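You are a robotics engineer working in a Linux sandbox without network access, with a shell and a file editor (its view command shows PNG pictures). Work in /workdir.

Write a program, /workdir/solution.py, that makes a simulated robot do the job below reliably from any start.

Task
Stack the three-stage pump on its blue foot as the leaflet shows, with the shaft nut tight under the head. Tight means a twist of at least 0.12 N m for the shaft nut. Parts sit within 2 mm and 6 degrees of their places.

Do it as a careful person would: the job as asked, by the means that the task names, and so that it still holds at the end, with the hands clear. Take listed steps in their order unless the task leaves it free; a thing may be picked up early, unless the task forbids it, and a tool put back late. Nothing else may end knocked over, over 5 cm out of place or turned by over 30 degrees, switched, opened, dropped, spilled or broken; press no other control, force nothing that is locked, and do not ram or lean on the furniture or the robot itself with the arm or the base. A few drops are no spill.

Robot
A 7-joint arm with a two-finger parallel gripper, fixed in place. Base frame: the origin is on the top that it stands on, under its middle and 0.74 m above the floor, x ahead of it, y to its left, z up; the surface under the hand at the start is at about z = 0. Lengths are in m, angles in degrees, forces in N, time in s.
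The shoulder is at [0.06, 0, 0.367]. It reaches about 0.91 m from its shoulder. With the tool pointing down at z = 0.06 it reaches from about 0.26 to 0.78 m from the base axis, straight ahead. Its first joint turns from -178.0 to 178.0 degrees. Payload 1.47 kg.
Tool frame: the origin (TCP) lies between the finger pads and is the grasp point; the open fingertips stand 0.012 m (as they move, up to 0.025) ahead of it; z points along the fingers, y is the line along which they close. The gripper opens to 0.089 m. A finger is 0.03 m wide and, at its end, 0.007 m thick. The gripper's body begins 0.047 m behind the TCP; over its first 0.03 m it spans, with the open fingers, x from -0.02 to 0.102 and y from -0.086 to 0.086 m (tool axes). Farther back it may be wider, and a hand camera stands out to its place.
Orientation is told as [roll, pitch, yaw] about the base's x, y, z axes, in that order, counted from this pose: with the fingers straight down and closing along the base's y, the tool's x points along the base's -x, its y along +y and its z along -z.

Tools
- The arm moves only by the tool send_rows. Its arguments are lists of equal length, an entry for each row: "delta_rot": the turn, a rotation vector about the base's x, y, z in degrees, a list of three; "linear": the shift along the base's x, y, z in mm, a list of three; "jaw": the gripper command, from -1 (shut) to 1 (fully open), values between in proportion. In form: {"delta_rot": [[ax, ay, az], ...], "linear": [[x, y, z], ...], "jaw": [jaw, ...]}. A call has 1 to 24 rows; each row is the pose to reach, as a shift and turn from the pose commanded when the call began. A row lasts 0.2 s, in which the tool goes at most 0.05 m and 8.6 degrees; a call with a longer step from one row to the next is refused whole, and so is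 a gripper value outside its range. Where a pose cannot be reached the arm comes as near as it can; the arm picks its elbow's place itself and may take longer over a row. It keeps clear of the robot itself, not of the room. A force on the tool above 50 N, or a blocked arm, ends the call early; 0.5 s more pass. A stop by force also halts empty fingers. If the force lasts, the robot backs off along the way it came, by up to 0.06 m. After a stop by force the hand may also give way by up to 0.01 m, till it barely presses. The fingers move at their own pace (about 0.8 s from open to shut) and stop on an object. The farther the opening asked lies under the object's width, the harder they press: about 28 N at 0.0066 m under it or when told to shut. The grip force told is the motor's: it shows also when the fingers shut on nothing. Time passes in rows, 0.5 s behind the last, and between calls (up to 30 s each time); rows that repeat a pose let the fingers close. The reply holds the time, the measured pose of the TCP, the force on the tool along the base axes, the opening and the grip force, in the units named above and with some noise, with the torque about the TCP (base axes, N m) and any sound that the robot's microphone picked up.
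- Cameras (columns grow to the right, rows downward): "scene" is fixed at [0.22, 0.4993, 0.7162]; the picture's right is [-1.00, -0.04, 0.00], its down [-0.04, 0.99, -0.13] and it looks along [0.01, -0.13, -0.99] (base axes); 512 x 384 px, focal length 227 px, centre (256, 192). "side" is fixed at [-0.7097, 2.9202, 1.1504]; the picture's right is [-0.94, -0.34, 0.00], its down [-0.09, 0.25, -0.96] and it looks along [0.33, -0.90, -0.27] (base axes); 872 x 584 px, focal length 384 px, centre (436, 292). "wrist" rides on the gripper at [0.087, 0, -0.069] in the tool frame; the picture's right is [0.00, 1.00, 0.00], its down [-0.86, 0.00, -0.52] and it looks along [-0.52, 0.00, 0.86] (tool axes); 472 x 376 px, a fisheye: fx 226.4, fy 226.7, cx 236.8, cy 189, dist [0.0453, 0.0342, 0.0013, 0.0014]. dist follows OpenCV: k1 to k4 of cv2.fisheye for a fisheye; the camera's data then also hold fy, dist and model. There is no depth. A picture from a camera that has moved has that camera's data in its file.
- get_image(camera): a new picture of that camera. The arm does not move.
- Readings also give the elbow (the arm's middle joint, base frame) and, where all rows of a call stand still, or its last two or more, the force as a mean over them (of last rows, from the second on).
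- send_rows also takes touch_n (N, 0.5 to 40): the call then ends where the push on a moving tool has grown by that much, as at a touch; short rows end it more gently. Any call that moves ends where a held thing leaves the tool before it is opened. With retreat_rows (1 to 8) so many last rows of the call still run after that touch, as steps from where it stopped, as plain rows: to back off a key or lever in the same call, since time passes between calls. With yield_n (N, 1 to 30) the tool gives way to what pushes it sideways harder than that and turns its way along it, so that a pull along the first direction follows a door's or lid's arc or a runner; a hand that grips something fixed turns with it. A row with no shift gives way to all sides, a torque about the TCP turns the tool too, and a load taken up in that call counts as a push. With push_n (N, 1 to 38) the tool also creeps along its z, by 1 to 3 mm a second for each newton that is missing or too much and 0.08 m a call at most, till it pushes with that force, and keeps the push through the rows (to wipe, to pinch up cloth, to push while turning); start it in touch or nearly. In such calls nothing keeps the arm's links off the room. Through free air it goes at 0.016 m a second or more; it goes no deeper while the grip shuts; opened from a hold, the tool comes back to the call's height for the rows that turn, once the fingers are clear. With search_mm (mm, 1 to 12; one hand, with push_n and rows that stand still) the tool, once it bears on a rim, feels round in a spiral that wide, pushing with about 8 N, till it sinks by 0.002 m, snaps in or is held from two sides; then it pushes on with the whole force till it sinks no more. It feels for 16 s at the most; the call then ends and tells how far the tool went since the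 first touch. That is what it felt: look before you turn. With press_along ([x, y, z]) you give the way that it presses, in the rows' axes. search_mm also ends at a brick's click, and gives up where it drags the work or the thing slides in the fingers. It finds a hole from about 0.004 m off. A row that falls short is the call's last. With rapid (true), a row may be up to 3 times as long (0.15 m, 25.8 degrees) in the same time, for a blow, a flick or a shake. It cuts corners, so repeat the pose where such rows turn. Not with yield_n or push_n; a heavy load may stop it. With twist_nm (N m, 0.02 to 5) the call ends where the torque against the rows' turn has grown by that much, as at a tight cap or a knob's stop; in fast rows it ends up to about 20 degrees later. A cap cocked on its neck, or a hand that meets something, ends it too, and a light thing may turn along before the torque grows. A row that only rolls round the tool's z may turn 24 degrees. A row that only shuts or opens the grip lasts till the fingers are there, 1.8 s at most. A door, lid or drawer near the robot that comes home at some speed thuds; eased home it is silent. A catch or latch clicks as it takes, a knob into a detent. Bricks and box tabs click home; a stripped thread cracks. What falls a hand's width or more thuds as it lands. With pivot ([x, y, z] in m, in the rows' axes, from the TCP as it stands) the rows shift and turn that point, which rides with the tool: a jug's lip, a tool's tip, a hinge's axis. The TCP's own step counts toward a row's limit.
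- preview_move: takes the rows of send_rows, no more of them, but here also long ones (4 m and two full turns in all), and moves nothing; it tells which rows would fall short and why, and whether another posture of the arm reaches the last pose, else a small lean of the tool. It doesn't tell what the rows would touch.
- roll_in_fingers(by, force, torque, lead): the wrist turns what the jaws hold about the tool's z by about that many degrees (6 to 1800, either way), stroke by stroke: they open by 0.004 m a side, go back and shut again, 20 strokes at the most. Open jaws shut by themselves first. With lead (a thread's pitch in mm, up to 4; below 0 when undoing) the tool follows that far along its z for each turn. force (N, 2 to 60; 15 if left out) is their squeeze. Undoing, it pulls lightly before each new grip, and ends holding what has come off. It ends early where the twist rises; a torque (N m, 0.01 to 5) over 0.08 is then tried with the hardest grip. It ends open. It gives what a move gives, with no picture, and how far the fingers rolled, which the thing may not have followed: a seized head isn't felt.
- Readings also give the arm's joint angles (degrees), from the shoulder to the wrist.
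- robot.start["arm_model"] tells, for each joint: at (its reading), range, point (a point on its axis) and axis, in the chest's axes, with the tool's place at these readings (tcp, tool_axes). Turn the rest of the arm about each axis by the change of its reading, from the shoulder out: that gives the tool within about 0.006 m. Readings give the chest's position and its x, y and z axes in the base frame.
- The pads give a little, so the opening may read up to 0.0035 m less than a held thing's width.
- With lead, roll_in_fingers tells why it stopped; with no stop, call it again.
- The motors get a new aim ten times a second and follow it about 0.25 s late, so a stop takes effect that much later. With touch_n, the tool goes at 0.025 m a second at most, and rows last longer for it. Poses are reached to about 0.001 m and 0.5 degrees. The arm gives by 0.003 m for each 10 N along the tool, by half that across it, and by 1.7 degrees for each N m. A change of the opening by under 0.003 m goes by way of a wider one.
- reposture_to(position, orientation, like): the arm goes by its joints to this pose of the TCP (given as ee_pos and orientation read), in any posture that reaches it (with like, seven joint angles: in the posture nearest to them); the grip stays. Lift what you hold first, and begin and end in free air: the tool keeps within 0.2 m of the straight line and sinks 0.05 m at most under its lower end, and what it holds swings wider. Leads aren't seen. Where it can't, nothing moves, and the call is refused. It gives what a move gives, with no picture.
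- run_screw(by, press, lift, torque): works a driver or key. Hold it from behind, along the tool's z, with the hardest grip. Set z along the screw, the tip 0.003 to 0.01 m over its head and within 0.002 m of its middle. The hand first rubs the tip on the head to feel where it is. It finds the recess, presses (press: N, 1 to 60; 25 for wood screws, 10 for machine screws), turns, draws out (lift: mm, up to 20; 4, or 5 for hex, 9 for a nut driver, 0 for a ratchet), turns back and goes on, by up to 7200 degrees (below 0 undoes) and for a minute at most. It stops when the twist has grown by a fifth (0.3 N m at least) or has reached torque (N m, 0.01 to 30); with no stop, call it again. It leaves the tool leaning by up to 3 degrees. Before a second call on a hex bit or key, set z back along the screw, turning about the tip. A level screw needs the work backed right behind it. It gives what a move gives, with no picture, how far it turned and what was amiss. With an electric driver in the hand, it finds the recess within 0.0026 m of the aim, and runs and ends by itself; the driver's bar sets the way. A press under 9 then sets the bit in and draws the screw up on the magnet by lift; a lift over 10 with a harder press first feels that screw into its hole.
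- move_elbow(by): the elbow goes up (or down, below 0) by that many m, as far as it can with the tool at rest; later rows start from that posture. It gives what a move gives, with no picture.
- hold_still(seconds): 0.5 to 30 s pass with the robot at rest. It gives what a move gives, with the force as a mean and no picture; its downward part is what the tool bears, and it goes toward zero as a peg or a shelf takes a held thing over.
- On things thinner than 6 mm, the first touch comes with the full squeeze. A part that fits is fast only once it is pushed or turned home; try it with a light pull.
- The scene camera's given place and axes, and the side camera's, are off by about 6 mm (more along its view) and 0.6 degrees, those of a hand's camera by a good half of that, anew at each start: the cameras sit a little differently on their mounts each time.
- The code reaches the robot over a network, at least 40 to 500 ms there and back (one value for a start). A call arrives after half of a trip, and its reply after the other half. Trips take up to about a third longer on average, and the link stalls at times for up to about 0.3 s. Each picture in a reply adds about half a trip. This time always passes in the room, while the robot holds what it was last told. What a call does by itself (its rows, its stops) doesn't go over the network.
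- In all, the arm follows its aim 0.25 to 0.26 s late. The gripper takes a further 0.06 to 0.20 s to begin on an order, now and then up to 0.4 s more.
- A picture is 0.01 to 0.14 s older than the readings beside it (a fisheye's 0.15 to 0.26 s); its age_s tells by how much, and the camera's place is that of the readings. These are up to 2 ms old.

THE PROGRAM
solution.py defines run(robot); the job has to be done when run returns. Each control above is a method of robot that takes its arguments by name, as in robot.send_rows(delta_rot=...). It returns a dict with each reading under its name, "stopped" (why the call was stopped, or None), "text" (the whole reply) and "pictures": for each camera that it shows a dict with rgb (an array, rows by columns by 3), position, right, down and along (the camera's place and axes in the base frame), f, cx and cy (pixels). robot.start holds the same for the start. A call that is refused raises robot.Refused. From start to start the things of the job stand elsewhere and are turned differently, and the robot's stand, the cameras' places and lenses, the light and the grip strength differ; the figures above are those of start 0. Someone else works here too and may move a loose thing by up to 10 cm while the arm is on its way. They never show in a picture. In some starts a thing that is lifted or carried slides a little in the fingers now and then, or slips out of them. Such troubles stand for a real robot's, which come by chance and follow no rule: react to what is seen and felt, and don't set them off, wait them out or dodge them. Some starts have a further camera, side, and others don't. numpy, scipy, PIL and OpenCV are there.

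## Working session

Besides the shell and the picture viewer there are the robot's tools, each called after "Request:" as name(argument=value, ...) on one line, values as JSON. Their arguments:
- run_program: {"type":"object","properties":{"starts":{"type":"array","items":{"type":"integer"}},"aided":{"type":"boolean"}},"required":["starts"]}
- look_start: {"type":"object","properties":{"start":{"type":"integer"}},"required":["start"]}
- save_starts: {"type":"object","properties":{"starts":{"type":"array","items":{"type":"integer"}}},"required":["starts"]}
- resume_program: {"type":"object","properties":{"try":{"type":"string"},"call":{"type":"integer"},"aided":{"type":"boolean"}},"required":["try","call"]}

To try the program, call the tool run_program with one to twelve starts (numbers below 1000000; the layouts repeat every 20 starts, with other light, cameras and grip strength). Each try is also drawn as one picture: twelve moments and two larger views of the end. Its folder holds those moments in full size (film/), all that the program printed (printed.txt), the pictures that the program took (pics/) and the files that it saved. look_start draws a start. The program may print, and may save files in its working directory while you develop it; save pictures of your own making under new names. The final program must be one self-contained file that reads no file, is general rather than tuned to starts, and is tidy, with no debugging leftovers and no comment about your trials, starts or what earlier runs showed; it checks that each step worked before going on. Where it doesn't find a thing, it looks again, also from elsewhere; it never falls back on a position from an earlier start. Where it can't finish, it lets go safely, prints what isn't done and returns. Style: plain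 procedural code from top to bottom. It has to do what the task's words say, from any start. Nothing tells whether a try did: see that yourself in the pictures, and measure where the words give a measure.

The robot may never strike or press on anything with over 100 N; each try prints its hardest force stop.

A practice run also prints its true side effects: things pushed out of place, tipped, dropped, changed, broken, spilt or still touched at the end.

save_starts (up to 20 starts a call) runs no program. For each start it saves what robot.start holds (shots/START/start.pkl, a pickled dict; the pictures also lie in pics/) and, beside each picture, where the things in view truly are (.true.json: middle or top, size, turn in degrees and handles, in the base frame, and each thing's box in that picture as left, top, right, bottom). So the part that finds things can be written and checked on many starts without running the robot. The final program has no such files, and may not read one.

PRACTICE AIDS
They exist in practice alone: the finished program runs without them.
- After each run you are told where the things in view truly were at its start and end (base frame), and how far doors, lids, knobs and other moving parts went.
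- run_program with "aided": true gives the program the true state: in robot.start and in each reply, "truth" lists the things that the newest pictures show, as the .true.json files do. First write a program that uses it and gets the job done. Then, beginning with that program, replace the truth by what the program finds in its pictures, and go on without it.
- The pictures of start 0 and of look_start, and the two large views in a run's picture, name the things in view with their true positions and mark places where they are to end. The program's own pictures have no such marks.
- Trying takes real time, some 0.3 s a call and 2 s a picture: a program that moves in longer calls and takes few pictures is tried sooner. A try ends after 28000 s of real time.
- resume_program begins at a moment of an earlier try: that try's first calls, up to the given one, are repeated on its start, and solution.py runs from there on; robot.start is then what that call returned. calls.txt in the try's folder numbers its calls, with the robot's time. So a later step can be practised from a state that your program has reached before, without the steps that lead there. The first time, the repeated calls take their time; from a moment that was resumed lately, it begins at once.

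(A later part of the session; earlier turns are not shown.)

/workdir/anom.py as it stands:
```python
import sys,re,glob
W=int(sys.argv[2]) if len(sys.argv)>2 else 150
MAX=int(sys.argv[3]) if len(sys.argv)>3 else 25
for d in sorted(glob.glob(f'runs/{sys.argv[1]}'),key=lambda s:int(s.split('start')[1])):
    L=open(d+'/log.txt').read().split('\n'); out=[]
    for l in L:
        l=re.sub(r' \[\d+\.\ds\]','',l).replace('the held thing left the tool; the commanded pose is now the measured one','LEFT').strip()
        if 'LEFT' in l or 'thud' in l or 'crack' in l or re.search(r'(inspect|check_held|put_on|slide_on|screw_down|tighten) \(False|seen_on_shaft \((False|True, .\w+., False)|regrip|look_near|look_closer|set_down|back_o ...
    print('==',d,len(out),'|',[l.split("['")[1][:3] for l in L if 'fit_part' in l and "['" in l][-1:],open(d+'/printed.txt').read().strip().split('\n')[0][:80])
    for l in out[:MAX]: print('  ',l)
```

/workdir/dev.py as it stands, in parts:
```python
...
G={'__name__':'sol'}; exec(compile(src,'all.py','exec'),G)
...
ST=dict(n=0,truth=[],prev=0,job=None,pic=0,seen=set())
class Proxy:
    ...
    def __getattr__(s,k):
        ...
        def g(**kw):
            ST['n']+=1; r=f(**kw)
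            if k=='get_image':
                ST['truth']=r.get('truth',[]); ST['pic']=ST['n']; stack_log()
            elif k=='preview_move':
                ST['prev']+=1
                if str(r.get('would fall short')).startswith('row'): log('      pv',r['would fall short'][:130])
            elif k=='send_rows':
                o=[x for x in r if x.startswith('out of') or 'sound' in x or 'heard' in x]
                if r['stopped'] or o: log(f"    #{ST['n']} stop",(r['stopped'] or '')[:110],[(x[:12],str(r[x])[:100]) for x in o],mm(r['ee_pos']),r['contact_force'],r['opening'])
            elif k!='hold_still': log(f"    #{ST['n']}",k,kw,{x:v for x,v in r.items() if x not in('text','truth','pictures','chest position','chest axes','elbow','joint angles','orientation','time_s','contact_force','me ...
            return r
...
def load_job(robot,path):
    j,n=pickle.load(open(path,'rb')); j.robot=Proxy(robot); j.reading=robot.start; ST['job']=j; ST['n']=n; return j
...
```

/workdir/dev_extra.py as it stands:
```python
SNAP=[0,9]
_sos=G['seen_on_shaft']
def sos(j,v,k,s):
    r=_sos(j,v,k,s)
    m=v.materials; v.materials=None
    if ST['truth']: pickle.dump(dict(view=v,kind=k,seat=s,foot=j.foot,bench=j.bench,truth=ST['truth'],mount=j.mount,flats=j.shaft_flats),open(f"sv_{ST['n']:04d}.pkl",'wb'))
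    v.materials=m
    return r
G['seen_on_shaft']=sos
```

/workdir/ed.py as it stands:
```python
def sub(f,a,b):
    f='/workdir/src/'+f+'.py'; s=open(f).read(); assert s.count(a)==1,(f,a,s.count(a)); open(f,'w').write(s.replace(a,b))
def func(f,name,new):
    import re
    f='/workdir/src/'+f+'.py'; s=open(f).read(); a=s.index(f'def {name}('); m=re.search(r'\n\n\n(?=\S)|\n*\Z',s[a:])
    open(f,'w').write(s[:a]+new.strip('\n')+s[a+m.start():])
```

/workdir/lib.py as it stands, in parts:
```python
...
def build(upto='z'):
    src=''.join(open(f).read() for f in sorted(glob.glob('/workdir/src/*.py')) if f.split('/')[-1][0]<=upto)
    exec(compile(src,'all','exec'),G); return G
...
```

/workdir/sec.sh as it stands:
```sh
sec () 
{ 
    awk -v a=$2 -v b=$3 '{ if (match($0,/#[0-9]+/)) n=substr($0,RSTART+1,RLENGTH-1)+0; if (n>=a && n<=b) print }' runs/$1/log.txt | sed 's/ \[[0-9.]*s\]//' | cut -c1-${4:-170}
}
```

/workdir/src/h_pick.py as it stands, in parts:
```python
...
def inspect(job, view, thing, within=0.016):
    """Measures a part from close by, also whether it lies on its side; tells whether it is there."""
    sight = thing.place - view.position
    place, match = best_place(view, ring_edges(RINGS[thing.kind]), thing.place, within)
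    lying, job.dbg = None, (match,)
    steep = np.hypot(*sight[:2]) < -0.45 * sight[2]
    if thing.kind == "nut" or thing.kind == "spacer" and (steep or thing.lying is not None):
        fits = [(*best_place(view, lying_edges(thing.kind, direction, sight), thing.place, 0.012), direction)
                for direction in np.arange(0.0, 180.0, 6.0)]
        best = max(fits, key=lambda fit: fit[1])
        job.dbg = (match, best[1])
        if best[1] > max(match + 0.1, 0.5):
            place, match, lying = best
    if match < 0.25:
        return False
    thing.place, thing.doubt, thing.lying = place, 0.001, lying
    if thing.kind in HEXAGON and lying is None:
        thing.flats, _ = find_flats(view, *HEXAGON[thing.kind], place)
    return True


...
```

Request:
run_program(starts=[216,217,218,219,202,203,204,205,206,207], aided=true)

```text
start 216: the program ran to its end; ended at 774 s after 452 calls; force stops 0; side effects: none; picture: runs/022_start216/film.png
truly, at the start (base frame, m): shaft spacer middle [0.624, 0.394, 0.008], turned 126.0 degrees; stage chamber middle [0.699, 0.164, 0.019], turned 113.0 degrees; stage impeller middle [0.383, 0.109, 0.008], turned 116.0 degrees; shaft spacer middle [0.484, 0.117, 0.008], turned -18.0 degrees; stage chamber middle [0.806, 0.012, 0.019], turned -107.0 degrees; stage impeller middle [0.277, 0.459, 0.008], turned 99.0 degrees; shaft spacer middle [0.116, 0.294, 0.008], turned 54.0 degrees; stage chamber middle [0.774, 0.365, 0.019], turned 167.0 degrees; stage impeller middle [0.498, 0.381, 0.008], turned -29.0 degrees; pump head middle [0.268, 0.265, 0.019], turned -140.0 degrees; shaft nut middle [0.37, 0.292, 0.008], turned 111.0 degrees; leaflet middle [0.448, -0.066, 0.133], turned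 -176.0 degrees
truly, at the end (base frame, m): stage chamber middle [0.515, 0.221, 0.111], turned 126.0 degrees; stage chamber middle [0.515, 0.22, 0.079], turned -67.0 degrees; stage impeller middle [0.515, 0.22, 0.111], turned 60.0 degrees; stage chamber middle [0.515, 0.22, 0.047], turned 167.0 degrees; stage impeller middle [0.515, 0.22, 0.047], turned -61.0 degrees; pump head middle [0.515, 0.22, 0.143], turned -166.0 degrees; shaft nut middle [0.515, 0.22, 0.126], turned 85.0 degrees; leaflet middle [0.448, -0.066, 0.133], turned -176.0 degrees
calls 452 previews 62

start 217: the program ran to its end; ended at 882 s after 490 calls; force stops 0; side effects: none; picture: runs/022_start217/film.png
truly, at the start (base frame, m): shaft spacer middle [0.303, -0.127, 0.008], turned -134.0 degrees; stage chamber middle [0.361, 0.113, 0.019], turned 14.0 degrees; stage impeller middle [0.597, -0.034, 0.008], turned 177.0 degrees; shaft spacer middle [0.37, -0.194, 0.008], turned 85.0 degrees; stage chamber middle [0.239, 0.322, 0.019], turned 114.0 degrees; stage impeller middle [0.225, -0.188, 0.008], turned -93.0 degrees; shaft spacer middle [0.267, 0.012, 0.008], turned -111.0 degrees; stage chamber middle [0.225, 0.167, 0.019], turned -45.0 degrees; stage impeller middle [0.707, -0.105, 0.008], turned 67.0 degrees; pump head middle [0.749, -0.265, 0.019], turned -52.0 degrees; shaft nut middle [0.531, -0.085, 0.008], turned -93.0 degrees; leaflet middle [0.682, 0.16, 0.133], turned -44.0 degrees
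truly, at the end (base frame, m): stage chamber middle [0.435, -0.039, 0.047], turned -14.0 degrees; stage chamber middle [0.435, -0.039, 0.079], turned 46.0 degrees; stage impeller middle [0.435, -0.039, 0.111], turned -49.0 degrees; stage chamber middle [0.435, -0.038, 0.111], turned -140.0 degrees; pump head middle [0.435, -0.038, 0.143], turned -25.0 degrees; shaft nut middle [0.435, -0.039, 0.126], turned -66.0 degrees; leaflet middle [0.682, 0.16, 0.133], turned -44.0 degrees
calls 490 previews 62

start 218: the program ran to its end; ended at 936 s after 557 calls; force stops 0; side effects: none; picture: runs/022_start218/film.png
truly, at the start (base frame, m): shaft spacer middle [0.14, 0.226, 0.008], turned -153.0 degrees; stage chamber middle [0.268, 0.41, 0.019], turned 69.0 degrees; stage impeller middle [0.454, 0.37, 0.008], turned 109.0 degrees; shaft spacer middle [0.386, 0.098, 0.008], turned -70.0 degrees; stage chamber middle [0.074, 0.416, 0.019], turned 2.0 degrees; stage impeller middle [0.597, 0.357, 0.008], turned -33.0 degrees; shaft spacer middle [0.709, 0.381, 0.008], turned 71.0 degrees; stage chamber middle [-0.088, 0.367, 0.019], turned 135.0 degrees; stage impeller middle [0.556, 0.068, 0.008], turned -146.0 degrees; pump head middle [0.686, 0.111, 0.019], turned 116.0 degrees; shaft nut middle [0.491, 0.196, 0.008], turned 127.0 degrees; leaflet middle [0.342, 0.589, 0.133], turned 2.0 degrees
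truly, at the end (base frame, m): stage chamber middle [0.335, 0.28, 0.047], turned 42.0 degrees; stage chamber middle [0.335, 0.28, 0.079], turned -44.0 degrees; stage chamber middle [0.335, 0.28, 0.111], turned 68.0 degrees; stage impeller middle [0.335, 0.28, 0.111], turned -120.0 degrees; pump head middle [0.335, 0.28, 0.143], turned 150.0 degrees; shaft nut middle [0.335, 0.28, 0.126], turned 105.0 degrees; leaflet middle [0.342, 0.589, 0.133], turned 2.0 degrees
calls 557 previews 68

start 219: the program ran to its end; ended at 889 s after 444 calls; force stops 0; side effects: none; picture: runs/022_start219/film.png
truly, at the start (base frame, m): shaft spacer middle [0.555, -0.166, 0.008], turned -138.0 degrees; stage chamber middle [0.392, -0.126, 0.019], turned 157.0 degrees; stage impeller middle [0.399, -0.48, 0.008], turned 1.0 degrees; shaft spacer middle [0.26, -0.226, 0.008], turned -155.0 degrees; stage chamber middle [0.402, 0.023, 0.019], turned 65.0 degrees; stage impeller middle [0.299, -0.698, 0.008], turned -94.0 degrees; shaft spacer middle [0.366, -0.574, 0.008], turned -45.0 degrees; stage chamber middle [0.193, -0.103, 0.019], turned -69.0 degrees; stage impeller middle [0.146, -0.412, 0.008], turned -117.0 degrees; pump head middle [0.176, -0.579, 0.019], turned -161.0 degrees; shaft nut middle [0.48, -0.38, 0.008], turned 71.0 degrees
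truly, at the end (base frame, m): stage chamber middle [0.33, -0.335, 0.047], turned 125.0 degrees; stage impeller middle [0.33, -0.335, 0.079], turned -32.0 degrees; stage chamber middle [0.33, -0.335, 0.079], turned 10.0 degrees; stage impeller middle [0.33, -0.335, 0.111], turned -90.0 degrees; stage chamber middle [0.33, -0.336, 0.111], turned 5.0 degrees; stage impeller middle [0.33, -0.335, 0.047], turned -90.0 degrees; pump head middle [0.33, -0.336, 0.143], turned -132.0 degrees; shaft nut middle [0.33, -0.335, 0.126], turned 66.0 degrees; leaflet middle [0.641, -0.417, 0.133], turned -89.0 degrees
calls 444 previews 61

start 202: the program ran to its end; ended at 839 s after 425 calls; force stops 0; side effects: none; picture: runs/022_start202/film.png
truly, at the start (base frame, m): shaft spacer middle [0.466, 0.015, 0.008], turned 20.0 degrees; stage chamber middle [0.49, 0.115, 0.019], turned -42.0 degrees; stage impeller middle [0.42, -0.275, 0.008], turned -76.0 degrees; shaft spacer middle [0.419, 0.048, 0.008], turned 122.0 degrees; stage chamber middle [0.417, 0.238, 0.019], turned 31.0 degrees; stage impeller middle [0.65, 0.009, 0.008], turned 1.0 degrees; shaft spacer middle [0.609, 0.091, 0.008], turned 30.0 degrees; stage chamber middle [0.284, -0.115, 0.019], turned 161.0 degrees; stage impeller middle [0.715, -0.102, 0.008], turned -149.0 degrees; pump head middle [0.6, -0.427, 0.019], turned 94.0 degrees; shaft nut middle [0.546, -0.261, 0.008], turned -98.0 degrees
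truly, at the end (base frame, m): stage chamber middle [0.541, -0.074, 0.047], turned -67.0 degrees; stage chamber middle [0.541, -0.074, 0.079], turned -10.0 degrees; stage chamber middle [0.541, -0.074, 0.111], turned 152.0 degrees; stage impeller middle [0.541, -0.074, 0.111], turned -104.0 degrees; pump head middle [0.541, -0.074, 0.143], turned 122.0 degrees; shaft nut middle [0.541, -0.074, 0.126], turned -130.0 degrees; leaflet middle [0.728, 0.177, 0.133], turned -47.0 degrees
calls 425 previews 52

start 203: the program ran to its end; ended at 792 s after 452 calls; force stops 0; side effects: none; picture: runs/022_start203/film.png
truly, at the start (base frame, m): shaft spacer middle [0.591, 0.16, 0.008], turned -77.0 degrees; stage chamber middle [0.275, 0.346, 0.019], turned -54.0 degrees; stage impeller middle [0.487, 0.141, 0.008], turned -153.0 degrees; shaft spacer middle [0.274, 0.498, 0.008], turned -169.0 degrees; stage chamber middle [0.079, 0.307, 0.019], turned 125.0 degrees; stage impeller middle [0.449, 0.46, 0.008], turned 82.0 degrees; shaft spacer middle [0.727, 0.257, 0.008], turned 118.0 degrees; stage chamber middle [0.306, 0.108, 0.019], turned 109.0 degrees; stage impeller middle [0.65, 0.289, 0.008], turned -90.0 degrees; pump head middle [0.748, 0.436, 0.019], turned 118.0 degrees; shaft nut middle [0.613, 0.216, 0.008], turned 147.0 degrees
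truly, at the end (base frame, m): stage chamber middle [0.435, 0.33, 0.047], turned -74.0 degrees; stage impeller middle [0.435, 0.33, 0.079], turned -123.0 degrees; stage chamber middle [0.436, 0.33, 0.111], turned 35.0 degrees; stage impeller middle [0.435, 0.33, 0.047], turned 59.0 degrees; stage chamber middle [0.436, 0.33, 0.079], turned 144.0 degrees; stage impeller middle [0.435, 0.33, 0.111], turned -59.0 degrees; pump head middle [0.436, 0.329, 0.143], turned 127.0 degrees; shaft nut middle [0.435, 0.33, 0.126], turned 158.0 degrees; leaflet middle [0.498, 0.633, 0.133], turned -2.0 degrees
calls 452 previews 74

start 204: the program ran to its end; ended at 907 s after 437 calls; force stops 0; side effects: none; picture: runs/022_start204/film.png
truly, at the start (base frame, m): shaft spacer middle [0.64, 0.41, 0.008], turned -16.0 degrees; stage chamber middle [0.278, 0.351, 0.019], turned 156.0 degrees; stage impeller middle [0.616, 0.157, 0.008], turned -106.0 degrees; shaft spacer middle [0.179, 0.339, 0.008], turned -120.0 degrees; stage chamber middle [0.065, 0.414, 0.019], turned -17.0 degrees; stage impeller middle [0.547, 0.309, 0.008], turned -85.0 degrees; shaft spacer middle [0.595, 0.432, 0.008], turned -179.0 degrees; stage chamber middle [0.379, 0.114, 0.019], turned 50.0 degrees; stage impeller middle [0.667, 0.273, 0.008], turned -110.0 degrees; pump head middle [0.774, 0.441, 0.019], turned -86.0 degrees; shaft nut middle [0.477, 0.204, 0.008], turned 169.0 degrees
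truly, at the end (base frame, m): stage chamber middle [0.435, 0.33, 0.047], turned 139.0 degrees; stage chamber middle [0.435, 0.33, 0.111], turned -63.0 degrees; stage impeller middle [0.435, 0.33, 0.111], turned -120.0 degrees; stage chamber middle [0.435, 0.33, 0.079], turned 72.0 degrees; pump head middle [0.435, 0.33, 0.143], turned -78.0 degrees; shaft nut middle [0.435, 0.33, 0.126], turned 161.0 degrees; leaflet middle [0.487, 0.595, 0.133], turned 3.0 degrees
calls 437 previews 53

start 205: the program ran to its end; ended at 750 s after 412 calls; force stops 0; side effects: none; picture: runs/022_start205/film.png
truly, at the start (base frame, m): shaft spacer middle [0.553, 0.28, 0.008], turned -36.0 degrees; stage chamber middle [0.238, 0.275, 0.019], turned -155.0 degrees; stage impeller middle [0.486, 0.147, 0.008], turned -106.0 degrees; shaft spacer middle [0.418, 0.463, 0.008], turned -91.0 degrees; stage chamber middle [0.034, 0.303, 0.019], turned 73.0 degrees; stage impeller middle [0.742, 0.397, 0.008], turned 157.0 degrees; shaft spacer middle [0.482, 0.219, 0.008], turned -166.0 degrees; stage chamber middle [0.363, 0.17, 0.019], turned 88.0 degrees; stage impeller middle [0.564, 0.448, 0.008], turned -98.0 degrees; pump head middle [0.779, 0.168, 0.019], turned -85.0 degrees; shaft nut middle [0.346, 0.433, 0.008], turned -147.0 degrees
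truly, at the end (base frame, m): stage chamber middle [0.435, 0.329, 0.079], turned -169.0 degrees; stage chamber middle [0.435, 0.33, 0.111], turned -24.0 degrees; stage impeller middle [0.435, 0.33, 0.111], turned 178.0 degrees; stage chamber middle [0.435, 0.33, 0.047], turned 101.0 degrees; pump head middle [0.435, 0.33, 0.143], turned -58.0 degrees; shaft nut middle [0.435, 0.33, 0.126], turned 159.0 degrees; leaflet middle [0.391, 0.645, 0.133], turned 1.0 degrees
calls 412 previews 46

start 206: the program ran to its end; ended at 1091 s after 515 calls; force stops 0; side effects: none; picture: runs/022_start206/film.png
truly, at the start (base frame, m): shaft spacer middle [0.447, 0.138, 0.008], turned 164.0 degrees; stage chamber middle [0.53, 0.085, 0.019], turned 141.0 degrees; stage impeller middle [0.48, -0.347, 0.008], turned -49.0 degrees; shaft spacer middle [0.418, 0.063, 0.008], turned -89.0 degrees; stage chamber middle [0.269, 0.126, 0.019], turned 120.0 degrees; stage impeller middle [0.755, -0.158, 0.008], turned 83.0 degrees; shaft spacer middle [0.653, -0.108, 0.008], turned 176.0 degrees; stage chamber middle [0.383, -0.224, 0.019], turned 108.0 degrees; stage impeller middle [0.579, -0.181, 0.008], turned -27.0 degrees; pump head middle [0.629, -0.299, 0.019], turned 145.0 degrees; shaft nut middle [0.322, 0.01, 0.008], turned 121.0 degrees
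truly, at the end (base frame, m): stage chamber middle [0.471, -0.074, 0.047], turned 120.0 degrees; stage chamber middle [0.471, -0.075, 0.079], turned 121.0 degrees; stage chamber middle [0.47, -0.075, 0.111], turned 132.0 degrees; stage impeller middle [0.47, -0.074, 0.111], turned 14.0 degrees; pump head middle [0.47, -0.075, 0.143], turned 161.0 degrees; shaft nut middle [0.47, -0.074, 0.126], turned -112.0 degrees; leaflet middle [0.692, 0.16, 0.133], turned -47.0 degrees
calls 515 previews 63

start 207: the program ran to its end; ended at 790 s after 428 calls; force stops 0; side effects: none; picture: runs/022_start207/film.png
truly, at the start (base frame, m): shaft spacer middle [0.319, -0.732, 0.008], turned -177.0 degrees; stage chamber middle [0.172, -0.64, 0.019], turned 174.0 degrees; stage impeller middle [0.302, -0.109, 0.008], turned -145.0 degrees; shaft spacer middle [0.132, -0.466, 0.008], turned 77.0 degrees; stage chamber middle [0.205, -0.785, 0.019], turned 176.0 degrees; stage impeller middle [0.141, -0.219, 0.008], turned -178.0 degrees; shaft spacer middle [0.273, -0.333, 0.008], turned -11.0 degrees; stage chamber middle [0.338, -0.617, 0.019], turned 85.0 degrees; stage impeller middle [0.422, -0.38, 0.008], turned -59.0 degrees; pump head middle [0.437, -0.115, 0.019], turned -113.0 degrees; shaft nut middle [0.37, -0.273, 0.008], turned -159.0 degrees; leaflet middle [-0.028, -0.449, 0.133], turned 95.0 degrees
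truly, at the end (base frame, m): stage chamber middle [0.27, -0.466, 0.079], turned -172.0 degrees; stage chamber middle [0.27, -0.466, 0.111], turned -170.0 degrees; stage impeller middle [0.27, -0.465, 0.111], turned -92.0 degrees; stage chamber middle [0.27, -0.465, 0.047], turned 83.0 degrees; stage impeller middle [0.27, -0.465, 0.047], turned -92.0 degrees; pump head middle [0.27, -0.466, 0.143], turned -163.0 degrees; shaft nut middle [0.27, -0.465, 0.126], turned 173.0 degrees; leaflet middle [-0.028, -0.449, 0.133], turned 95.0 degrees
calls 428 previews 47
```

```bash
cd /workdir; python3 anom.py '022_start*' 200 12; python3 - <<'E'
from ed import *
sub('h_pick','''    lying, job.dbg = None, (match,)
    steep = np''','''    job.dbg = (match,)
    lying, steep = None, np''')
E
cat > build.sh <<'E'
#!/bin/sh
# build.sh final | dev
cd /workdir
if [ "$1" = final ]; then cat src/*.py | grep -v 'job\.dbg' > solution.py; python3 -m py_compile solution.py; wc -l solution.py
else echo "exec(open('/workdir/dev.py').read())" > solution.py; fi
E
chmod +x build.sh; ./build.sh final; python3 -m pyflakes solution.py 2>&1 | head
```

```text
== runs/022_start202 1 | ['hea'] calls 425 previews 52
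   #173 t285 inspect (False, 'chamber', [0.17], None, [415.1, 264.4], None, 'TRUE [417.0, 238.0, 19.0] yaw 31.0 tilt 0', [94.5, 48.1, -52.9, 155.9, -22.9, -52.4, 50.4])
== runs/022_start203 0 | ['hea'] calls 452 previews 74
== runs/022_start204 0 | ['hea'] calls 437 previews 53
== runs/022_start205 0 | ['hea'] calls 412 previews 46
== runs/022_start206 2 | ['hea'] calls 515 previews 63
   #292 t550 plan_grip None
   #350 t645 look_again [('hea', 0.625, -0.297, 21.0), ('nut', 0.321, 0.009, 18.0), ('imp', 0.578, -0.181, 11.0), ('cha', 0.384, -0.226, 6.0)]
== runs/022_start207 0 | ['hea'] calls 428 previews 47
== runs/022_start216 3 | ['hea'] calls 452 previews 62
   #157 t222 inspect (False, 'spacer', [0.08, 0.1], None, [115.5, 294.2], None, 'TRUE [194.0, 302.0, 8.0] yaw 83.0 tilt 0', [115.7, 44.3, -1.5, 124.0, 135.8, -46.8, -14.2])
   #201 t297 inspect (False, 'chamber', [0.21], None, [827.3, -9.6], None, 'TRUE [806.0, 12.0, 19.0] yaw -107.0 tilt 0', [19.1, 64.1, -21.4, 78.3, -0.5, 3.6, 31.8])
   #290 t420 inspect (False, 'chamber', [0.2], None, [731.1, 168.7], None, 'TRUE [699.0, 164.0, 19.0] yaw 113.0 tilt 0', [24.3, 49.5, -8.9, 106.1, -8.9, -15.1, 16.6])
== runs/022_start217 8 | ['hea'] calls 490 previews 62
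   #44 stop  [('out of reach', 'row 11 (row 11: joint 3, 5 at its end (1 is at the shoulder); short by 0.006 m and 6.0 degrees)')] [391.0, -12.5, 200.0] [0.5, 0.0, -0.4] 0.089
   #340 stop  [('out of reach', "row 3 (row 3: the arm would meet the robot's body; short by 0.004 m and 0.0 degrees)")] [225.2, -181.1, 70.3] [-0.2, 0.2, -1.2] 0.0223
   #385 t737 screw_down (False, [0.119])
   #385 t737 put_on (False, [0.119])
   #401 t762 regrip (True, ['nut'])
   #447 row 13: LEFT [] [446.2, -175.8, 150.8] [0.1, -0.5, -0.2] 0.0
   #447 t828 put_on (False, [0.124])
   #453 t834 look_near [('hea', 0.544, -0.211, 2.0), ([0.545, -0.213, 0.019], 0)]
== runs/022_start218 8 | ['hea'] calls 557 previews 68
   #95 t143 put_on (False, [0.028])
   #101 t149 look_near [('cha', 0.067, 0.42, 9.0), ('cha', -0.088, 0.364, 3.0), ('cha', 0.216, 0.417, 1.0), ([0.212, 0.414, 0.019], 0), ([0.074, 0.416, 0.019], 0), ([-0.088, 0.367, 0.019], 0)]
   #229 row 9: LEFT [] [171.5, 369.4, 105.7] [0.4, -0.4, -0.1] 0.0002
   #229 t345 put_on (False, [0.06])
   #235 t351 look_near [('cha', -0.111, 0.373, 5.6), ('cha', 0.116, 0.402, 1.0), ([0.335, 0.28, 0.047], 0), ([0.119, 0.401, 0.019], 0), ([-0.088, 0.367, 0.019], 0)]
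   #329 t493 plan_grip None
   #387 t559 look_again [('hea', 0.68, 0.109, 22.2), ('nut', 0.493, 0.195, 22.0), ('imp', 0.556, 0.069, 20.7), ('cha', -0.089, 0.366, 9.5)]
   #436 t627 inspect (False, 'impeller', [0.07], None, [556.3, 68.7], None, 'TRUE [539.0, 142.0, 8.0] yaw -146.0 tilt 0', [-0.9, 38.4, 10.0, 145.9, 6.0, -44.1, -8.9])
== runs/022_start219 2 | ['hea'] calls 444 previews 61
   #115 row 3: the arm was blocked (arm near the robot's body); the commanded pose is now the measured one [] [301.5, -270.1, 181.1] [0.3, 0.7, 0.6] 0.0216
   #176 stop  [('out of reach', 'row 3 (row 3: joint 4 at its end (1 is at the shoulder); short by 0.006 m and 0.0 degrees)')] [275.6, -267.2, 181.5] [-0.5, 0.0, 0.2] 0.0343
1413 solution.py
python3.13: No module named pyflakes
```

```bash
cd /workdir; . ./sec.sh; sec 022_start217 362 412 260 | sed "s/'ee_pos'/p/; s/{'by': 720, 'lead': 1.5, 'torque': 0.2}//"; echo; sec 022_start219 104 125 200; sec 022_start219 168 182 200; echo; sec 022_start206 286 293 200;  grep -h 'measure_foot' runs/022_start206/log.txt runs/022_start218/log.txt | cut -c1-700; grep -h tighten runs/02[12]*/log.txt | cut -d' ' -f5- | tr '\n' ' '
```

```text
    #364 reposture_to {'position': [0.503234291944091, -0.07773906640049377, 0.42], 'orientation': [0.0, 0.0, 170.05204899218293], 'like': [-9.947951007817075, -5, 0, 110, 0, 75, 0]} {'stopped': None, p: [0.503, -0.078, 0.4199], 'opening': 0.0346}
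#365 t563 plan_grip ('nut', [532.4, -84.4], 'r', (0.48), 'turn', -51, (0, 0), 11)
#368 t567 inspect (True, 'nut', [1.67, 0.62], None, [531.3, -85.6], (27.2), 'TRUE [531.0, -85.0, 8.0] yaw -93.0 tilt 0', [-8.0, 28.8, -1.7, 126.0, 1.3, 25.3, 50.8])
#370 t569 settle ([-0.3, -0.6, -1.1], [0.2, -0.1, -0.2])
#373 t573 settle ([-0.7, 0.0, 0.0], [-0.1, -0.0, 0.1])
#375 t576 pick off [0.4, 0.0, 27.9] centre [531.4, -87.1, 58.2] tiltvec [0.3, -0.2] flats 26.9 w 0.0166
#375 t576 low_route False
#376 t576 plan_placing (0, 11)
#381 t582 settle ([0.2, -1.0, -0.3], [-0.0, -0.1, -0.1])
    #382 row 11: TOUCH [] [434.9, -38.6, 156.0] [1.2, 0.1, -0.7] 0.0166
#382 t585 lower (False, 'for', 124.0, [0.6, -0.2, 128.1])
    #383 roll_in_fingers  {'stopped': None, p: [0.4344, -0.0389, 0.1526], 'opening': 0.0267, 'fingers rolled': 720.0, 'strokes': 6}
    #384 roll_in_fingers  {'stopped': None, p: [0.4345, -0.039, 0.15], 'opening': 0.0267, 'fingers rolled': 720.0, 'strokes': 6}
    #385 roll_in_fingers  {'stopped': 'it turns too hard, or the strokes slip, at about 0.14 N m', p: [0.4352, -0.039, 0.1465], 'opening': 0.0267, 'fingers rolled': 690.0, 'strokes': 7}
#385 t737 screw_down (False, [0.119])
#385 t737 put_on (False, [0.119])
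   STACK nut [0.2, -0.5, 126.0] tilt 0 yaw -41.0
#391 t746 seen_on_shaft (True, 'nut', True, [0.97, 0.95], [-0.1, -0.0, 0.2], (2.7), [([0.2, -0.5, -0.5], 0, -41.0)])
    #394 reposture_to {'position': [0.5000269018061083, -0.09421425415996001, 0.42], 'orientation': [0.0, 0.0, 167.91485723051565], 'like': [-12.085142769484362, -5, 0, 110, 0, 75, 0]} {'stopped': None, p: [0.4995, -0.0945, 0.4199], 'opening': 0.0318}
#394 t753 low_route False
#395 t753 plan_placing (0, 8)
#399 t758 settle ([0.1, 0.1, 0.4], [-0.1, 0.1, -0.0])
#400 t760 lower (True, 'for', 119.2, [0.3, 0.0, 120.0])
#401 t762 regrip (True, ['nut'])
    #402 roll_in_fingers  {'stopped': 'the twist at the wrist rose to the torque asked for', p: [0.4349, -0.0387, 0.1478], 'opening': 0.0262, 'fingers rolled': 2.0, 'strokes': 2}

#105 t179 settle ([0.5, 0.1, 0.8], [0.1, 0.1, -0.0])
    #106 row 7: TOUCHo [] [358.7, -304.1, 77.6] [-0.2, 0.2, -1.7] 0.0073
#106 t181 lower (False, 'for', 25.0, [0.1, -0.3, 31.2])
#107 t187 wriggle ([0.1, 0.7, 28.0], [0.4, -1.9, 1.1])
   STACK chamber [-0.3, 0.4, 47.0] tilt 1 yaw 126.0
   reckoned [330.5, -334.7, 47.0]
#109 t188 check_held (True, 0.93, 'off [-24.0, 42.9, 39.0] centre [330.1, -334.6, 47.5] tiltvec [-0.0, 0.3] flats 29.8 w 0.0073', 'TRUE [330.0, -335.0, 47.0] yaw 126.0 tilt 1')
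#110 t190 settle ([-0.0, 0.2, 0.0], [0.2, 0.1, 0.1])
#110 t190 slide_on (True, [0.028, (-51.132)])
#111 t191 put_on (True, [0.028])
    #115 row 3: the arm was blocked (arm near the robot's body); the commanded pose is now the measured one [] [301.5, -270.1, 181.1] [0.3, 0.7, 0.6] 0.0216
   STACK chamber [-0.3, 0.4, 47.0] tilt 0 yaw 125.0
#119 t203 seen_on_shaft (True, 'chamber', True, [1.07, 0.99], [0.4, 0.7, -0.2], (0.5), [([-0.3, 0.4, 0.0], 0, 125.0)])
#119 t203 fit_part (False, ['chamber', 0.028])
    #122 reposture_to {'position': [0.4047199994035401, -0.28925442435894266, 0.42], 'orientation': [0.0, 0.0, 140.0], 'like': [-40.0, -5, 0, 110, 0, 75, 0]} {'stopped': None, 'ee_pos': [0.405, -0.289
#123 t213 plan_grip ('impeller', [147.6, -411.4], 'r', (0.42), 'turn', 0, (40, 0), 15)
    #168 row 15: TOUCH [] [325.9, -329.7, 146.8] [0.7, 0.2, -0.9] 0.0209
#168 t295 lower (False, 'for', 108.0, [0.3, -0.5, 116.5])
#169 t300 wriggle ([-0.4, 0.5, 95.0], [-2.1, 1.4, 2.4])
#170 t303 lower (True, 'for', 64.0, [-0.6, 0.3, 62.4])
    #171 row 9: TOUCHo [] [325.0, -329.0, 86.9] [-0.9, 0.8, -0.5] 0.0209
#171 t305 lower (False, 'for', 52.0, [-0.6, 0.2, 56.6])
#171 t305 slide_on (True, [0.055, (-51.132)])
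#172 t307 put_on (True, [0.055])
    #176 stop  [('out of reach', 'row 3 (row 3: joint 4 at its end (1 is at the shoulder); short by 0.006 m and 0.0 degrees)')] [275.6, -267.2, 181.5] [-0.5, 0.0, 0.2] 0.0343
   STACK spacer [0.7, 0.4, 63.0] tilt 0 yaw -48.0
#180 t319 seen_on_shaft (True, 'spacer', True, [0.89, 0.0], [0.0, 0.0, 0.0], 0, [([0.7, 0.4, 0.0], 0, -48.0)])
#180 t319 fit_part (False, ['spacer', 0.055])

#286 t536 seen_on_shaft (True, 'spacer', True, [0.97, 0.0], [0.0, 0.0, 0.0], 0, [([-0.4, 1.1, 0.0], 0, 155.0)])
#286 t536 fit_part (False, ['spacer', 0.087])
    #292 reposture_to {'position': [0.5031634888554937, 0.07814167995011866, 0.42], 'orientation': [0.0, 0.0, -169.99999999999997], 'like': [10.0, -5, 0, 110, 0, 75, 0]} {'stopped': None, 'ee_pos': [0
#292 t550 plan_grip None
SNAP noplan call 292
#48 t81 measure_foot [4.3s] ([470.4, -74.1, 0.0], (44.81), [-3.58, -1.05, -2.04, 0.38, -0.07, 0.02], [40.0, 0.11, 0.17], [('spa', 0.447, 0.137, 10.8), ('imp', 0.578, -0.181, 10.0), ('cha', 0.531, 0.09, 10.0), ('hea', 0.625, -0.297, 9.0), ('imp', 0.753, -0.158, 9.0), ('spa', 0.655, -0.109, 9.0), ('nut', 0.32, 0.012, 9.0), ('cha', 0.38, -0.23, 8.9), ('imp', 0.479, -0.345, 8.0), ('spa', 0.42, 0.061, 6.9), ('cha', 0.251, 0.147, 6.0)])
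#50 t63 measure_foot [4.7s] ([335.4, 280.2, 0.0], (0.07), [4.89, 4.94, -0.37, -0.26, 0.18, 0.13], [38.0, 0.08, 0.18], [('nut', 0.493, 0.196, 11.0), ('imp', 0.454, 0.37, 10.5), ('cha', 0.265, 0.413, 10.0), ('imp', 0.555, 0.071, 10.0), ('spa', 0.141, 0.226, 10.0), ('spa', 0.709, 0.381, 9.0), ('hea', 0.686, 0.111, 8.8), ('cha', 0.077, 0.414, 8.0), ('spa', 0.386, 0.099, 8.0), ('cha', -0.088, 0.364, 3.0), ('imp', 0.592, 0.352, 1.0)])
(np.True_, [0.08, 0.08, 0.15, 0.13, 0.16]) (np.True_, [0.11, 0.15, 0.15, 0.15, 0.15]) (np.False_, [0.03, 0.05, 0.06, 0.1, 0.06]) (np.True_, [0.19, 0.18]) (np.True_, [0.14, 0.12, 0.12, 0.15, 0.09]) (np.True_, [0.1, 0.17, 0.16, 0.17, 0.14]) (np.True_, [0.11, 0.14, 0.16, 0.15, 0.13]) (np.True_, [0.11, 0.17, 0.16, 0.13, 0.13]) (np.True_, [0.1, 0.15, 0.19]) (np.True_, [0.08, 0.12, 0.16, 0.15, 0.14]) (np.True_, [0.12, 0.13, 0.16, 0.13, 0.13]) (np.True_, [0.06, 0.11, 0.15, 0.15, 0.12]) (np.True_, [0.07, 0.1, 0.14, 0.12, 0.2]) (np.True_, [0.16, 0.16, 0.15, 0.17, 0.11]) (np.True_, [0.09, 0.13, 0.16, 0.16, 0.13]) (np.True_, [0.06, 0.15, 0.16, 0.15, 0.16]) (np.True_, [0.06, 0.13, 0.15, 0.15, 0.15]) (np.True_, [0.05, 0.09, 0.11, 0.16, 0.14]) (np.True_, [0.16, 0.1, 0.16, 0.14, 0.14]) 
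```

Request:
run_program(starts=[309,311])

```text
start 309: the program ran to its end; ended at 777 s after 489 calls; force stops 0; side effects: none; picture: runs/023_start309/film.png
truly, at the start (base frame, m): shaft spacer middle [0.549, 0.264, 0.008], turned -108.0 degrees; stage chamber middle [0.301, 0.407, 0.019], turned 6.0 degrees; stage impeller middle [0.446, 0.16, 0.008], turned -33.0 degrees; shaft spacer middle [0.556, 0.363, 0.008], turned 119.0 degrees; stage chamber middle [0.142, 0.381, 0.019], turned 97.0 degrees; stage impeller middle [0.648, 0.506, 0.008], turned -132.0 degrees; shaft spacer middle [0.325, 0.196, 0.008], turned -65.0 degrees; stage chamber middle [0.195, 0.26, 0.019], turned 0.0 degrees; stage impeller middle [0.754, 0.401, 0.008], turned 98.0 degrees; pump head middle [0.67, 0.269, 0.019], turned 52.0 degrees; shaft nut middle [0.379, 0.43, 0.008], turned -106.0 degrees
truly, at the end (base frame, m): stage chamber middle [0.435, 0.33, 0.047], turned -13.0 degrees; stage chamber middle [0.435, 0.33, 0.111], turned 61.0 degrees; stage chamber middle [0.434, 0.33, 0.079], turned -36.0 degrees; stage impeller middle [0.435, 0.33, 0.111], turned 121.0 degrees; pump head middle [0.435, 0.33, 0.143], turned 71.0 degrees; shaft nut middle [0.435, 0.33, 0.126], turned -140.0 degrees; leaflet middle [0.341, 0.628, 0.133], turned 5.0 degrees

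start 311: the program ran to its end; ended at 830 s after 435 calls; force stops 0; side effects: none; picture: runs/023_start311/film.png
truly, at the start (base frame, m): shaft spacer middle [0.235, -0.046, 0.008], turned -4.0 degrees; stage chamber middle [0.461, 0.132, 0.019], turned -163.0 degrees; stage impeller middle [0.594, 0.06, 0.008], turned 63.0 degrees; shaft spacer middle [0.385, 0.064, 0.008], turned 150.0 degrees; stage chamber middle [0.224, 0.181, 0.019], turned 85.0 degrees; stage impeller middle [0.614, -0.125, 0.008], turned -87.0 degrees; shaft spacer middle [0.526, -0.308, 0.008], turned 139.0 degrees; stage chamber middle [0.333, -0.017, 0.019], turned -59.0 degrees; stage impeller middle [0.726, -0.226, 0.008], turned -78.0 degrees; pump head middle [0.559, -0.399, 0.019], turned -62.0 degrees; shaft nut middle [0.446, -0.15, 0.008], turned -128.0 degrees
truly, at the end (base frame, m): stage chamber middle [0.505, -0.039, 0.047], turned 174.0 degrees; stage chamber middle [0.506, -0.039, 0.111], turned -12.0 degrees; stage chamber middle [0.505, -0.039, 0.079], turned -43.0 degrees; stage impeller middle [0.505, -0.039, 0.111], turned -49.0 degrees; pump head middle [0.506, -0.039, 0.143], turned -28.0 degrees; shaft nut middle [0.506, -0.039, 0.126], turned -126.0 degrees; leaflet middle [0.744, 0.16, 0.133], turned -40.0 degrees
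```

```bash
cd /workdir; ./build.sh dev; grep -l 'tighten.*False' runs/02[12]*/log.txt; grep -h -B3 -A3 'tighten.*False' runs/02[12]*/log.txt | cut -c1-250; grep SNAP runs/022_start{205,217}/log.txt; cp dev_extra.py dev_extra_base.py; cat >> dev_extra.py <<'E'
def yaws(j):
    j.robot.get_image(camera='wrist'); return [(t['name'][6:9],t['yaw']) for t in ST['truth'] if t['name'] in('shaft nut','stage impeller') and t['centre'][2]>0.1]
def mom(j,n=12):
    r=[j.robot.hold_still(seconds=0.5) for _ in range(n)]; m=[x['moment'][2] for x in r]
    return f"M {np.mean(m):.3f} sd {np.std(m):.3f} w {r[-1]['opening']} F {r[-1]['grasp_force']} wrist {r[-1]['orientation'][2]}"
def exp(j):
    UP=G['UP']; print('open',mom(j),yaws(j)); G['set_opening'](j,0.0); print('shut',mom(j),yaws(j))
    for i in range(9):
        G['shift'](j,np.zeros(3),-UP*5.); print(5*i+5,mom(j),yaws(j),j.reading['stopped'],[v for k,v in j.reading.items() if 'sound' in k])
    G['set_opening'](j,0.027); print('open',mom(j),yaws(j)); G['set_opening'](j,0.0); print('shut',mom(j),yaws(j))
    for i in range(14):
        G['shift'](j,np.zeros(3),UP*5.); print(-5*i-5,mom(j,8),yaws(j))
    raise G['GiveUp']('done')
G['tighten']=exp
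def RUN(robot):
    j=load_job(robot,'/workdir/runs/022_start205/snap_9.pkl')
    try: G['fit_part'](j,'nut',0.119)
    except G['GiveUp']: pass
E
```

```text
runs/021_start10/log.txt
    #403 roll_in_fingers {'by': 720, 'lead': 1.5, 'torque': 0.2} {'stopped': None, 'ee_pos': [0.3992, 0.0675, 0.1484], 'opening': 0.0266, 'fingers rolled': 720.0, 'strokes': 6}
    #404 roll_in_fingers {'by': 720, 'lead': 1.5, 'torque': 0.2} {'stopped': None, 'ee_pos': [0.3992, 0.0676, 0.1442], 'opening': 0.0266, 'fingers rolled': 720.0, 'strokes': 6}
    #405 roll_in_fingers {'by': 720, 'lead': 1.5, 'torque': 0.2} {'stopped': 'the twist at the wrist rose to the torque asked for', 'ee_pos': [0.3992, 0.0675, 0.1442], 'opening': 0.0266, 'fingers rolled': 2.0, 'strokes': 2}
#431 t799 tighten [0.1s] (np.False_, [0.03, 0.05, 0.06, 0.1, 0.06])
    #432 roll_in_fingers {'by': 720, 'lead': 1.5, 'torque': 0.2} {'stopped': 'the twist at the wrist rose to the torque asked for', 'ee_pos': [0.3996, 0.0673, 0.144], 'opening': 0.0275, 'fingers rolled': 2.0, 'strokes': 2}
#443 t822 tighten [0.0s] (np.True_, [0.19, 0.18])
#443 t822 screw_down [0.2s] (True, [0.119])
runs/022_start205/log.txt:SNAP 0 call 50
runs/022_start205/log.txt:SNAP 9 call 316
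runs/022_start217/log.txt:SNAP 0 call 52
runs/022_start217/log.txt:SNAP 9 call 357
```

Request:
resume_program(try="022_start205", call=316, aided=true)

```text
start 205: the program ran to its end; ended at 1010 s after 348 calls; force stops 0; side effects: sp nut is still touched; picture: runs/024_start205/film.png
truly, at the start (base frame, m): shaft spacer middle [0.553, 0.28, 0.008], turned -36.0 degrees; stage chamber middle [0.238, 0.275, 0.019], turned -155.0 degrees; stage impeller middle [0.486, 0.147, 0.008], turned -106.0 degrees; shaft spacer middle [0.418, 0.463, 0.008], turned -91.0 degrees; stage chamber middle [0.034, 0.303, 0.019], turned 73.0 degrees; stage impeller middle [0.742, 0.397, 0.008], turned 157.0 degrees; shaft spacer middle [0.482, 0.219, 0.008], turned -166.0 degrees; stage chamber middle [0.363, 0.17, 0.019], turned 88.0 degrees; stage impeller middle [0.564, 0.448, 0.008], turned -98.0 degrees; pump head middle [0.779, 0.168, 0.019], turned -85.0 degrees; shaft nut middle [0.346, 0.433, 0.008], turned -147.0 degrees
truly, at the end (base frame, m): stage chamber middle [0.435, 0.33, 0.079], turned -170.0 degrees; stage chamber middle [0.435, 0.33, 0.111], turned -24.0 degrees; stage impeller middle [0.435, 0.33, 0.111], turned -177.0 degrees; stage chamber middle [0.435, 0.33, 0.047], turned 100.0 degrees; pump head middle [0.779, 0.168, 0.019], turned -85.0 degrees; shaft nut middle [0.435, 0.33, 0.126], turned -162.0 degrees; leaflet middle [0.391, 0.645, 0.133], turned 1.0 degrees
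open M 0.001 sd 0.018 w 0.0266 F 0.1 wrist -157.1 [('imp', -178.0), ('nut', 173.0)]
shut M 0.008 sd 0.023 w 0.0169 F 28.3 wrist -157.1 [('imp', -178.0), ('nut', 173.0)]
5 M 0.077 sd 0.029 w 0.0172 F 27.6 wrist -161.9 [('imp', -178.0), ('nut', 169.0)] None []
10 M 0.086 sd 0.041 w 0.0172 F 29.1 wrist -166.9 [('imp', -180.0), ('nut', 164.0)] None []
15 M 0.145 sd 0.030 w 0.0178 F 28.0 wrist -171.9 [('imp', 179.0), ('nut', 161.0)] None []
20 M 0.141 sd 0.030 w 0.018 F 27.9 wrist -176.8 [('imp', 178.0), ('nut', 160.0)] None []
25 M 0.150 sd 0.040 w 0.0183 F 28.2 wrist 178.3 [('imp', 177.0), ('nut', 159.0)] None []
30 M 0.117 sd 0.037 w 0.019 F 28.4 wrist 173.1 [('imp', 177.0), ('nut', 158.0)] None []
35 M 0.087 sd 0.035 w 0.0194 F 27.5 wrist 167.9 [('imp', 177.0), ('nut', 158.0)] None []
40 M 0.091 sd 0.056 w 0.0196 F 27.9 wrist 163.2 [('imp', 177.0), ('nut', 158.0)] None []
45 M 0.009 sd 0.045 w 0.0196 F 28.2 wrist 158.0 [('imp', 177.0), ('nut', 158.0)] None []
open M -0.001 sd 0.020 w 0.0264 F 0.0 wrist 157.9 [('imp', 177.0), ('nut', 158.0)]
shut M -0.000 sd 0.044 w 0.0193 F 28.1 wrist 157.9 [('imp', 177.0), ('nut', 158.0)]
-5 M 0.031 sd 0.031 w 0.0193 F 27.8 wrist 162.8 [('imp', 177.0), ('nut', 158.0)]
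-10 M 0.045 sd 0.050 w 0.0193 F 27.3 wrist 168.1 [('imp', 177.0), ('nut', 158.0)]
-15 M 0.140 sd 0.054 w 0.0187 F 27.7 wrist 173.1 [('imp', 177.0), ('nut', 158.0)]
-20 M 0.143 sd 0.028 w 0.0184 F 28.0 wrist 178.2 [('imp', 177.0), ('nut', 158.0)]
-25 M 0.190 sd 0.025 w 0.0176 F 27.6 wrist -176.9 [('imp', 176.0), ('nut', 157.0)]
-30 M -0.021 sd 0.043 w 0.0168 F 28.0 wrist -172.1 [('imp', 177.0), ('nut', 158.0)]
-35 M -0.104 sd 0.041 w 0.0174 F 28.0 wrist -167.3 [('imp', 179.0), ('nut', 161.0)]
-40 M -0.055 sd 0.044 w 0.0168 F 28.0 wrist -162.2 [('imp', -179.0), ('nut', 168.0)]
-45 M -0.029 sd 0.019 w 0.0168 F 28.1 wrist -157.2 [('imp', -179.0), ('nut', 173.0)]
-50 M -0.010 sd 0.014 w 0.0168 F 27.4 wrist -152.1 [('imp', -178.0), ('nut', 178.0)]
-55 M 0.006 sd 0.017 w 0.0168 F 28.1 wrist -147.2 [('imp', -178.0), ('nut', -177.0)]
-60 M -0.011 sd 0.021 w 0.0168 F 27.3 wrist -142.0 [('imp', -177.0), ('nut', -172.0)]
-65 M -0.019 sd 0.025 w 0.0168 F 27.7 wrist -137.1 [('imp', -177.0), ('nut', -167.0)]
-70 M -0.009 sd 0.014 w 0.0168 F 28.2 wrist -132.1 [('imp', -177.0), ('nut', -162.0)]
calls 664 previews 4
```

```bash
cd /workdir; cp dev_extra_base.py dev_extra.py; cat >> dev_extra.py <<'E'
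def yaws(j):
    j.robot.get_image(camera='wrist'); return {t['name'][6:9]:t['yaw'] for t in ST['truth'] if t['name'] in('shaft nut','stage impeller') and t['centre'][2]>0.1}
def align(j):
    G['set_opening'](j,0.027); y=yaws(j); off=G['wrap'](y['nut']+30-j.reading['orientation'][2],60)
    if off<-5: off+=60
    G['shift'](j,np.zeros(3),G['UP']*off); G['set_opening'](j,0.0); return y
def exp(j):
    UP=G['UP']
    for tw in (0.1,0.14,0.18,0.22,0.26,0.32):
        y=align(j); a=j.reading['orientation'][2]
        G['send'](j,np.zeros((24,3)),-UP*np.arange(1,25)[:,None],twist_nm=tw)
        print(tw,'from',y,'turned',round(G['wrap'](a-j.reading['orientation'][2]),1),(j.reading['stopped'] or '')[:60],j.reading['opening'],j.reading['moment'][2],yaws(j))
    for i in range(2):
        align(j); G['send'](j,np.zeros((1,3)),-UP*np.array([[23.]])); print('fast',j.reading['opening'],j.reading['moment'][2],yaws(j))
    align(j); j.reading=j.robot.roll_in_fingers(by=120,torque=0.4,force=60); print(j.reading['stopped'],yaws(j),[v for k,v in j.reading.items() if 'sound' in k])
    raise G['GiveUp']('done')
G['tighten']=exp
def RUN(robot):
    j=load_job(robot,'/workdir/runs/022_start205/snap_9.pkl')
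    try: G['fit_part'](j,'nut',0.119)
    except G['GiveUp']: pass
E
cat solution.py | head -3
```

```text
exec(open('/workdir/dev.py').read())
```

Request:
resume_program(try="022_start205", call=316, aided=true)

```text
start 205: the program ran to its end; ended at 721 s after 78 calls; force stops 0; side effects: none; picture: runs/025_start205/film.png
truly, at the start (base frame, m): shaft spacer middle [0.553, 0.28, 0.008], turned -36.0 degrees; stage chamber middle [0.238, 0.275, 0.019], turned -155.0 degrees; stage impeller middle [0.486, 0.147, 0.008], turned -106.0 degrees; shaft spacer middle [0.418, 0.463, 0.008], turned -91.0 degrees; stage chamber middle [0.034, 0.303, 0.019], turned 73.0 degrees; stage impeller middle [0.742, 0.397, 0.008], turned 157.0 degrees; shaft spacer middle [0.482, 0.219, 0.008], turned -166.0 degrees; stage chamber middle [0.363, 0.17, 0.019], turned 88.0 degrees; stage impeller middle [0.564, 0.448, 0.008], turned -98.0 degrees; pump head middle [0.779, 0.168, 0.019], turned -85.0 degrees; shaft nut middle [0.346, 0.433, 0.008], turned -147.0 degrees
truly, at the end (base frame, m): stage chamber middle [0.435, 0.33, 0.079], turned -170.0 degrees; stage chamber middle [0.435, 0.33, 0.111], turned -24.0 degrees; stage impeller middle [0.435, 0.33, 0.111], turned -179.0 degrees; stage chamber middle [0.435, 0.33, 0.047], turned 100.0 degrees; shaft nut middle [0.435, 0.33, 0.126], turned 157.0 degrees; leaflet middle [0.391, 0.645, 0.133], turned 1.0 degrees
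0.1 from {'imp': -178.0, 'nut': 174.0} turned 0.7 stopped in row 2: the torque grew by the amount asked; the c 0.0166 -0.2 {'imp': -178.0, 'nut': 174.0}
0.14 from {'imp': -178.0, 'nut': 174.0} turned 0.8 stopped in row 3: the torque grew by the amount asked; the c 0.0167 -0.11 {'imp': -178.0, 'nut': 174.0}
0.18 from {'imp': -177.0, 'nut': 174.0} turned 0.7 stopped in row 3: the torque grew by the amount asked; the c 0.0169 -0.05 {'imp': -177.0, 'nut': 174.0}
0.22 from {'imp': -177.0, 'nut': 174.0} turned 0.9 stopped in row 3: the torque grew by the amount asked; the c 0.0168 -0.12 {'imp': -177.0, 'nut': 173.0}
0.26 from {'imp': -177.0, 'nut': 173.0} turned 1.0 stopped in row 3: the torque grew by the amount asked; the c 0.0166 -0.09 {'imp': -177.0, 'nut': 173.0}
0.32 from {'imp': -177.0, 'nut': 173.0} turned 4.5 stopped in row 7: the torque grew by the amount asked; the c 0.0176 -0.11 {'imp': -178.0, 'nut': 169.0}
fast 0.0185 0.21 {'imp': -179.0, 'nut': 158.0}
fast 0.0189 0.19 {'imp': -179.0, 'nut': 157.0}
the twist at the wrist rose to the torque asked for {'imp': -179.0, 'nut': 157.0} []
calls 394 previews 4
```

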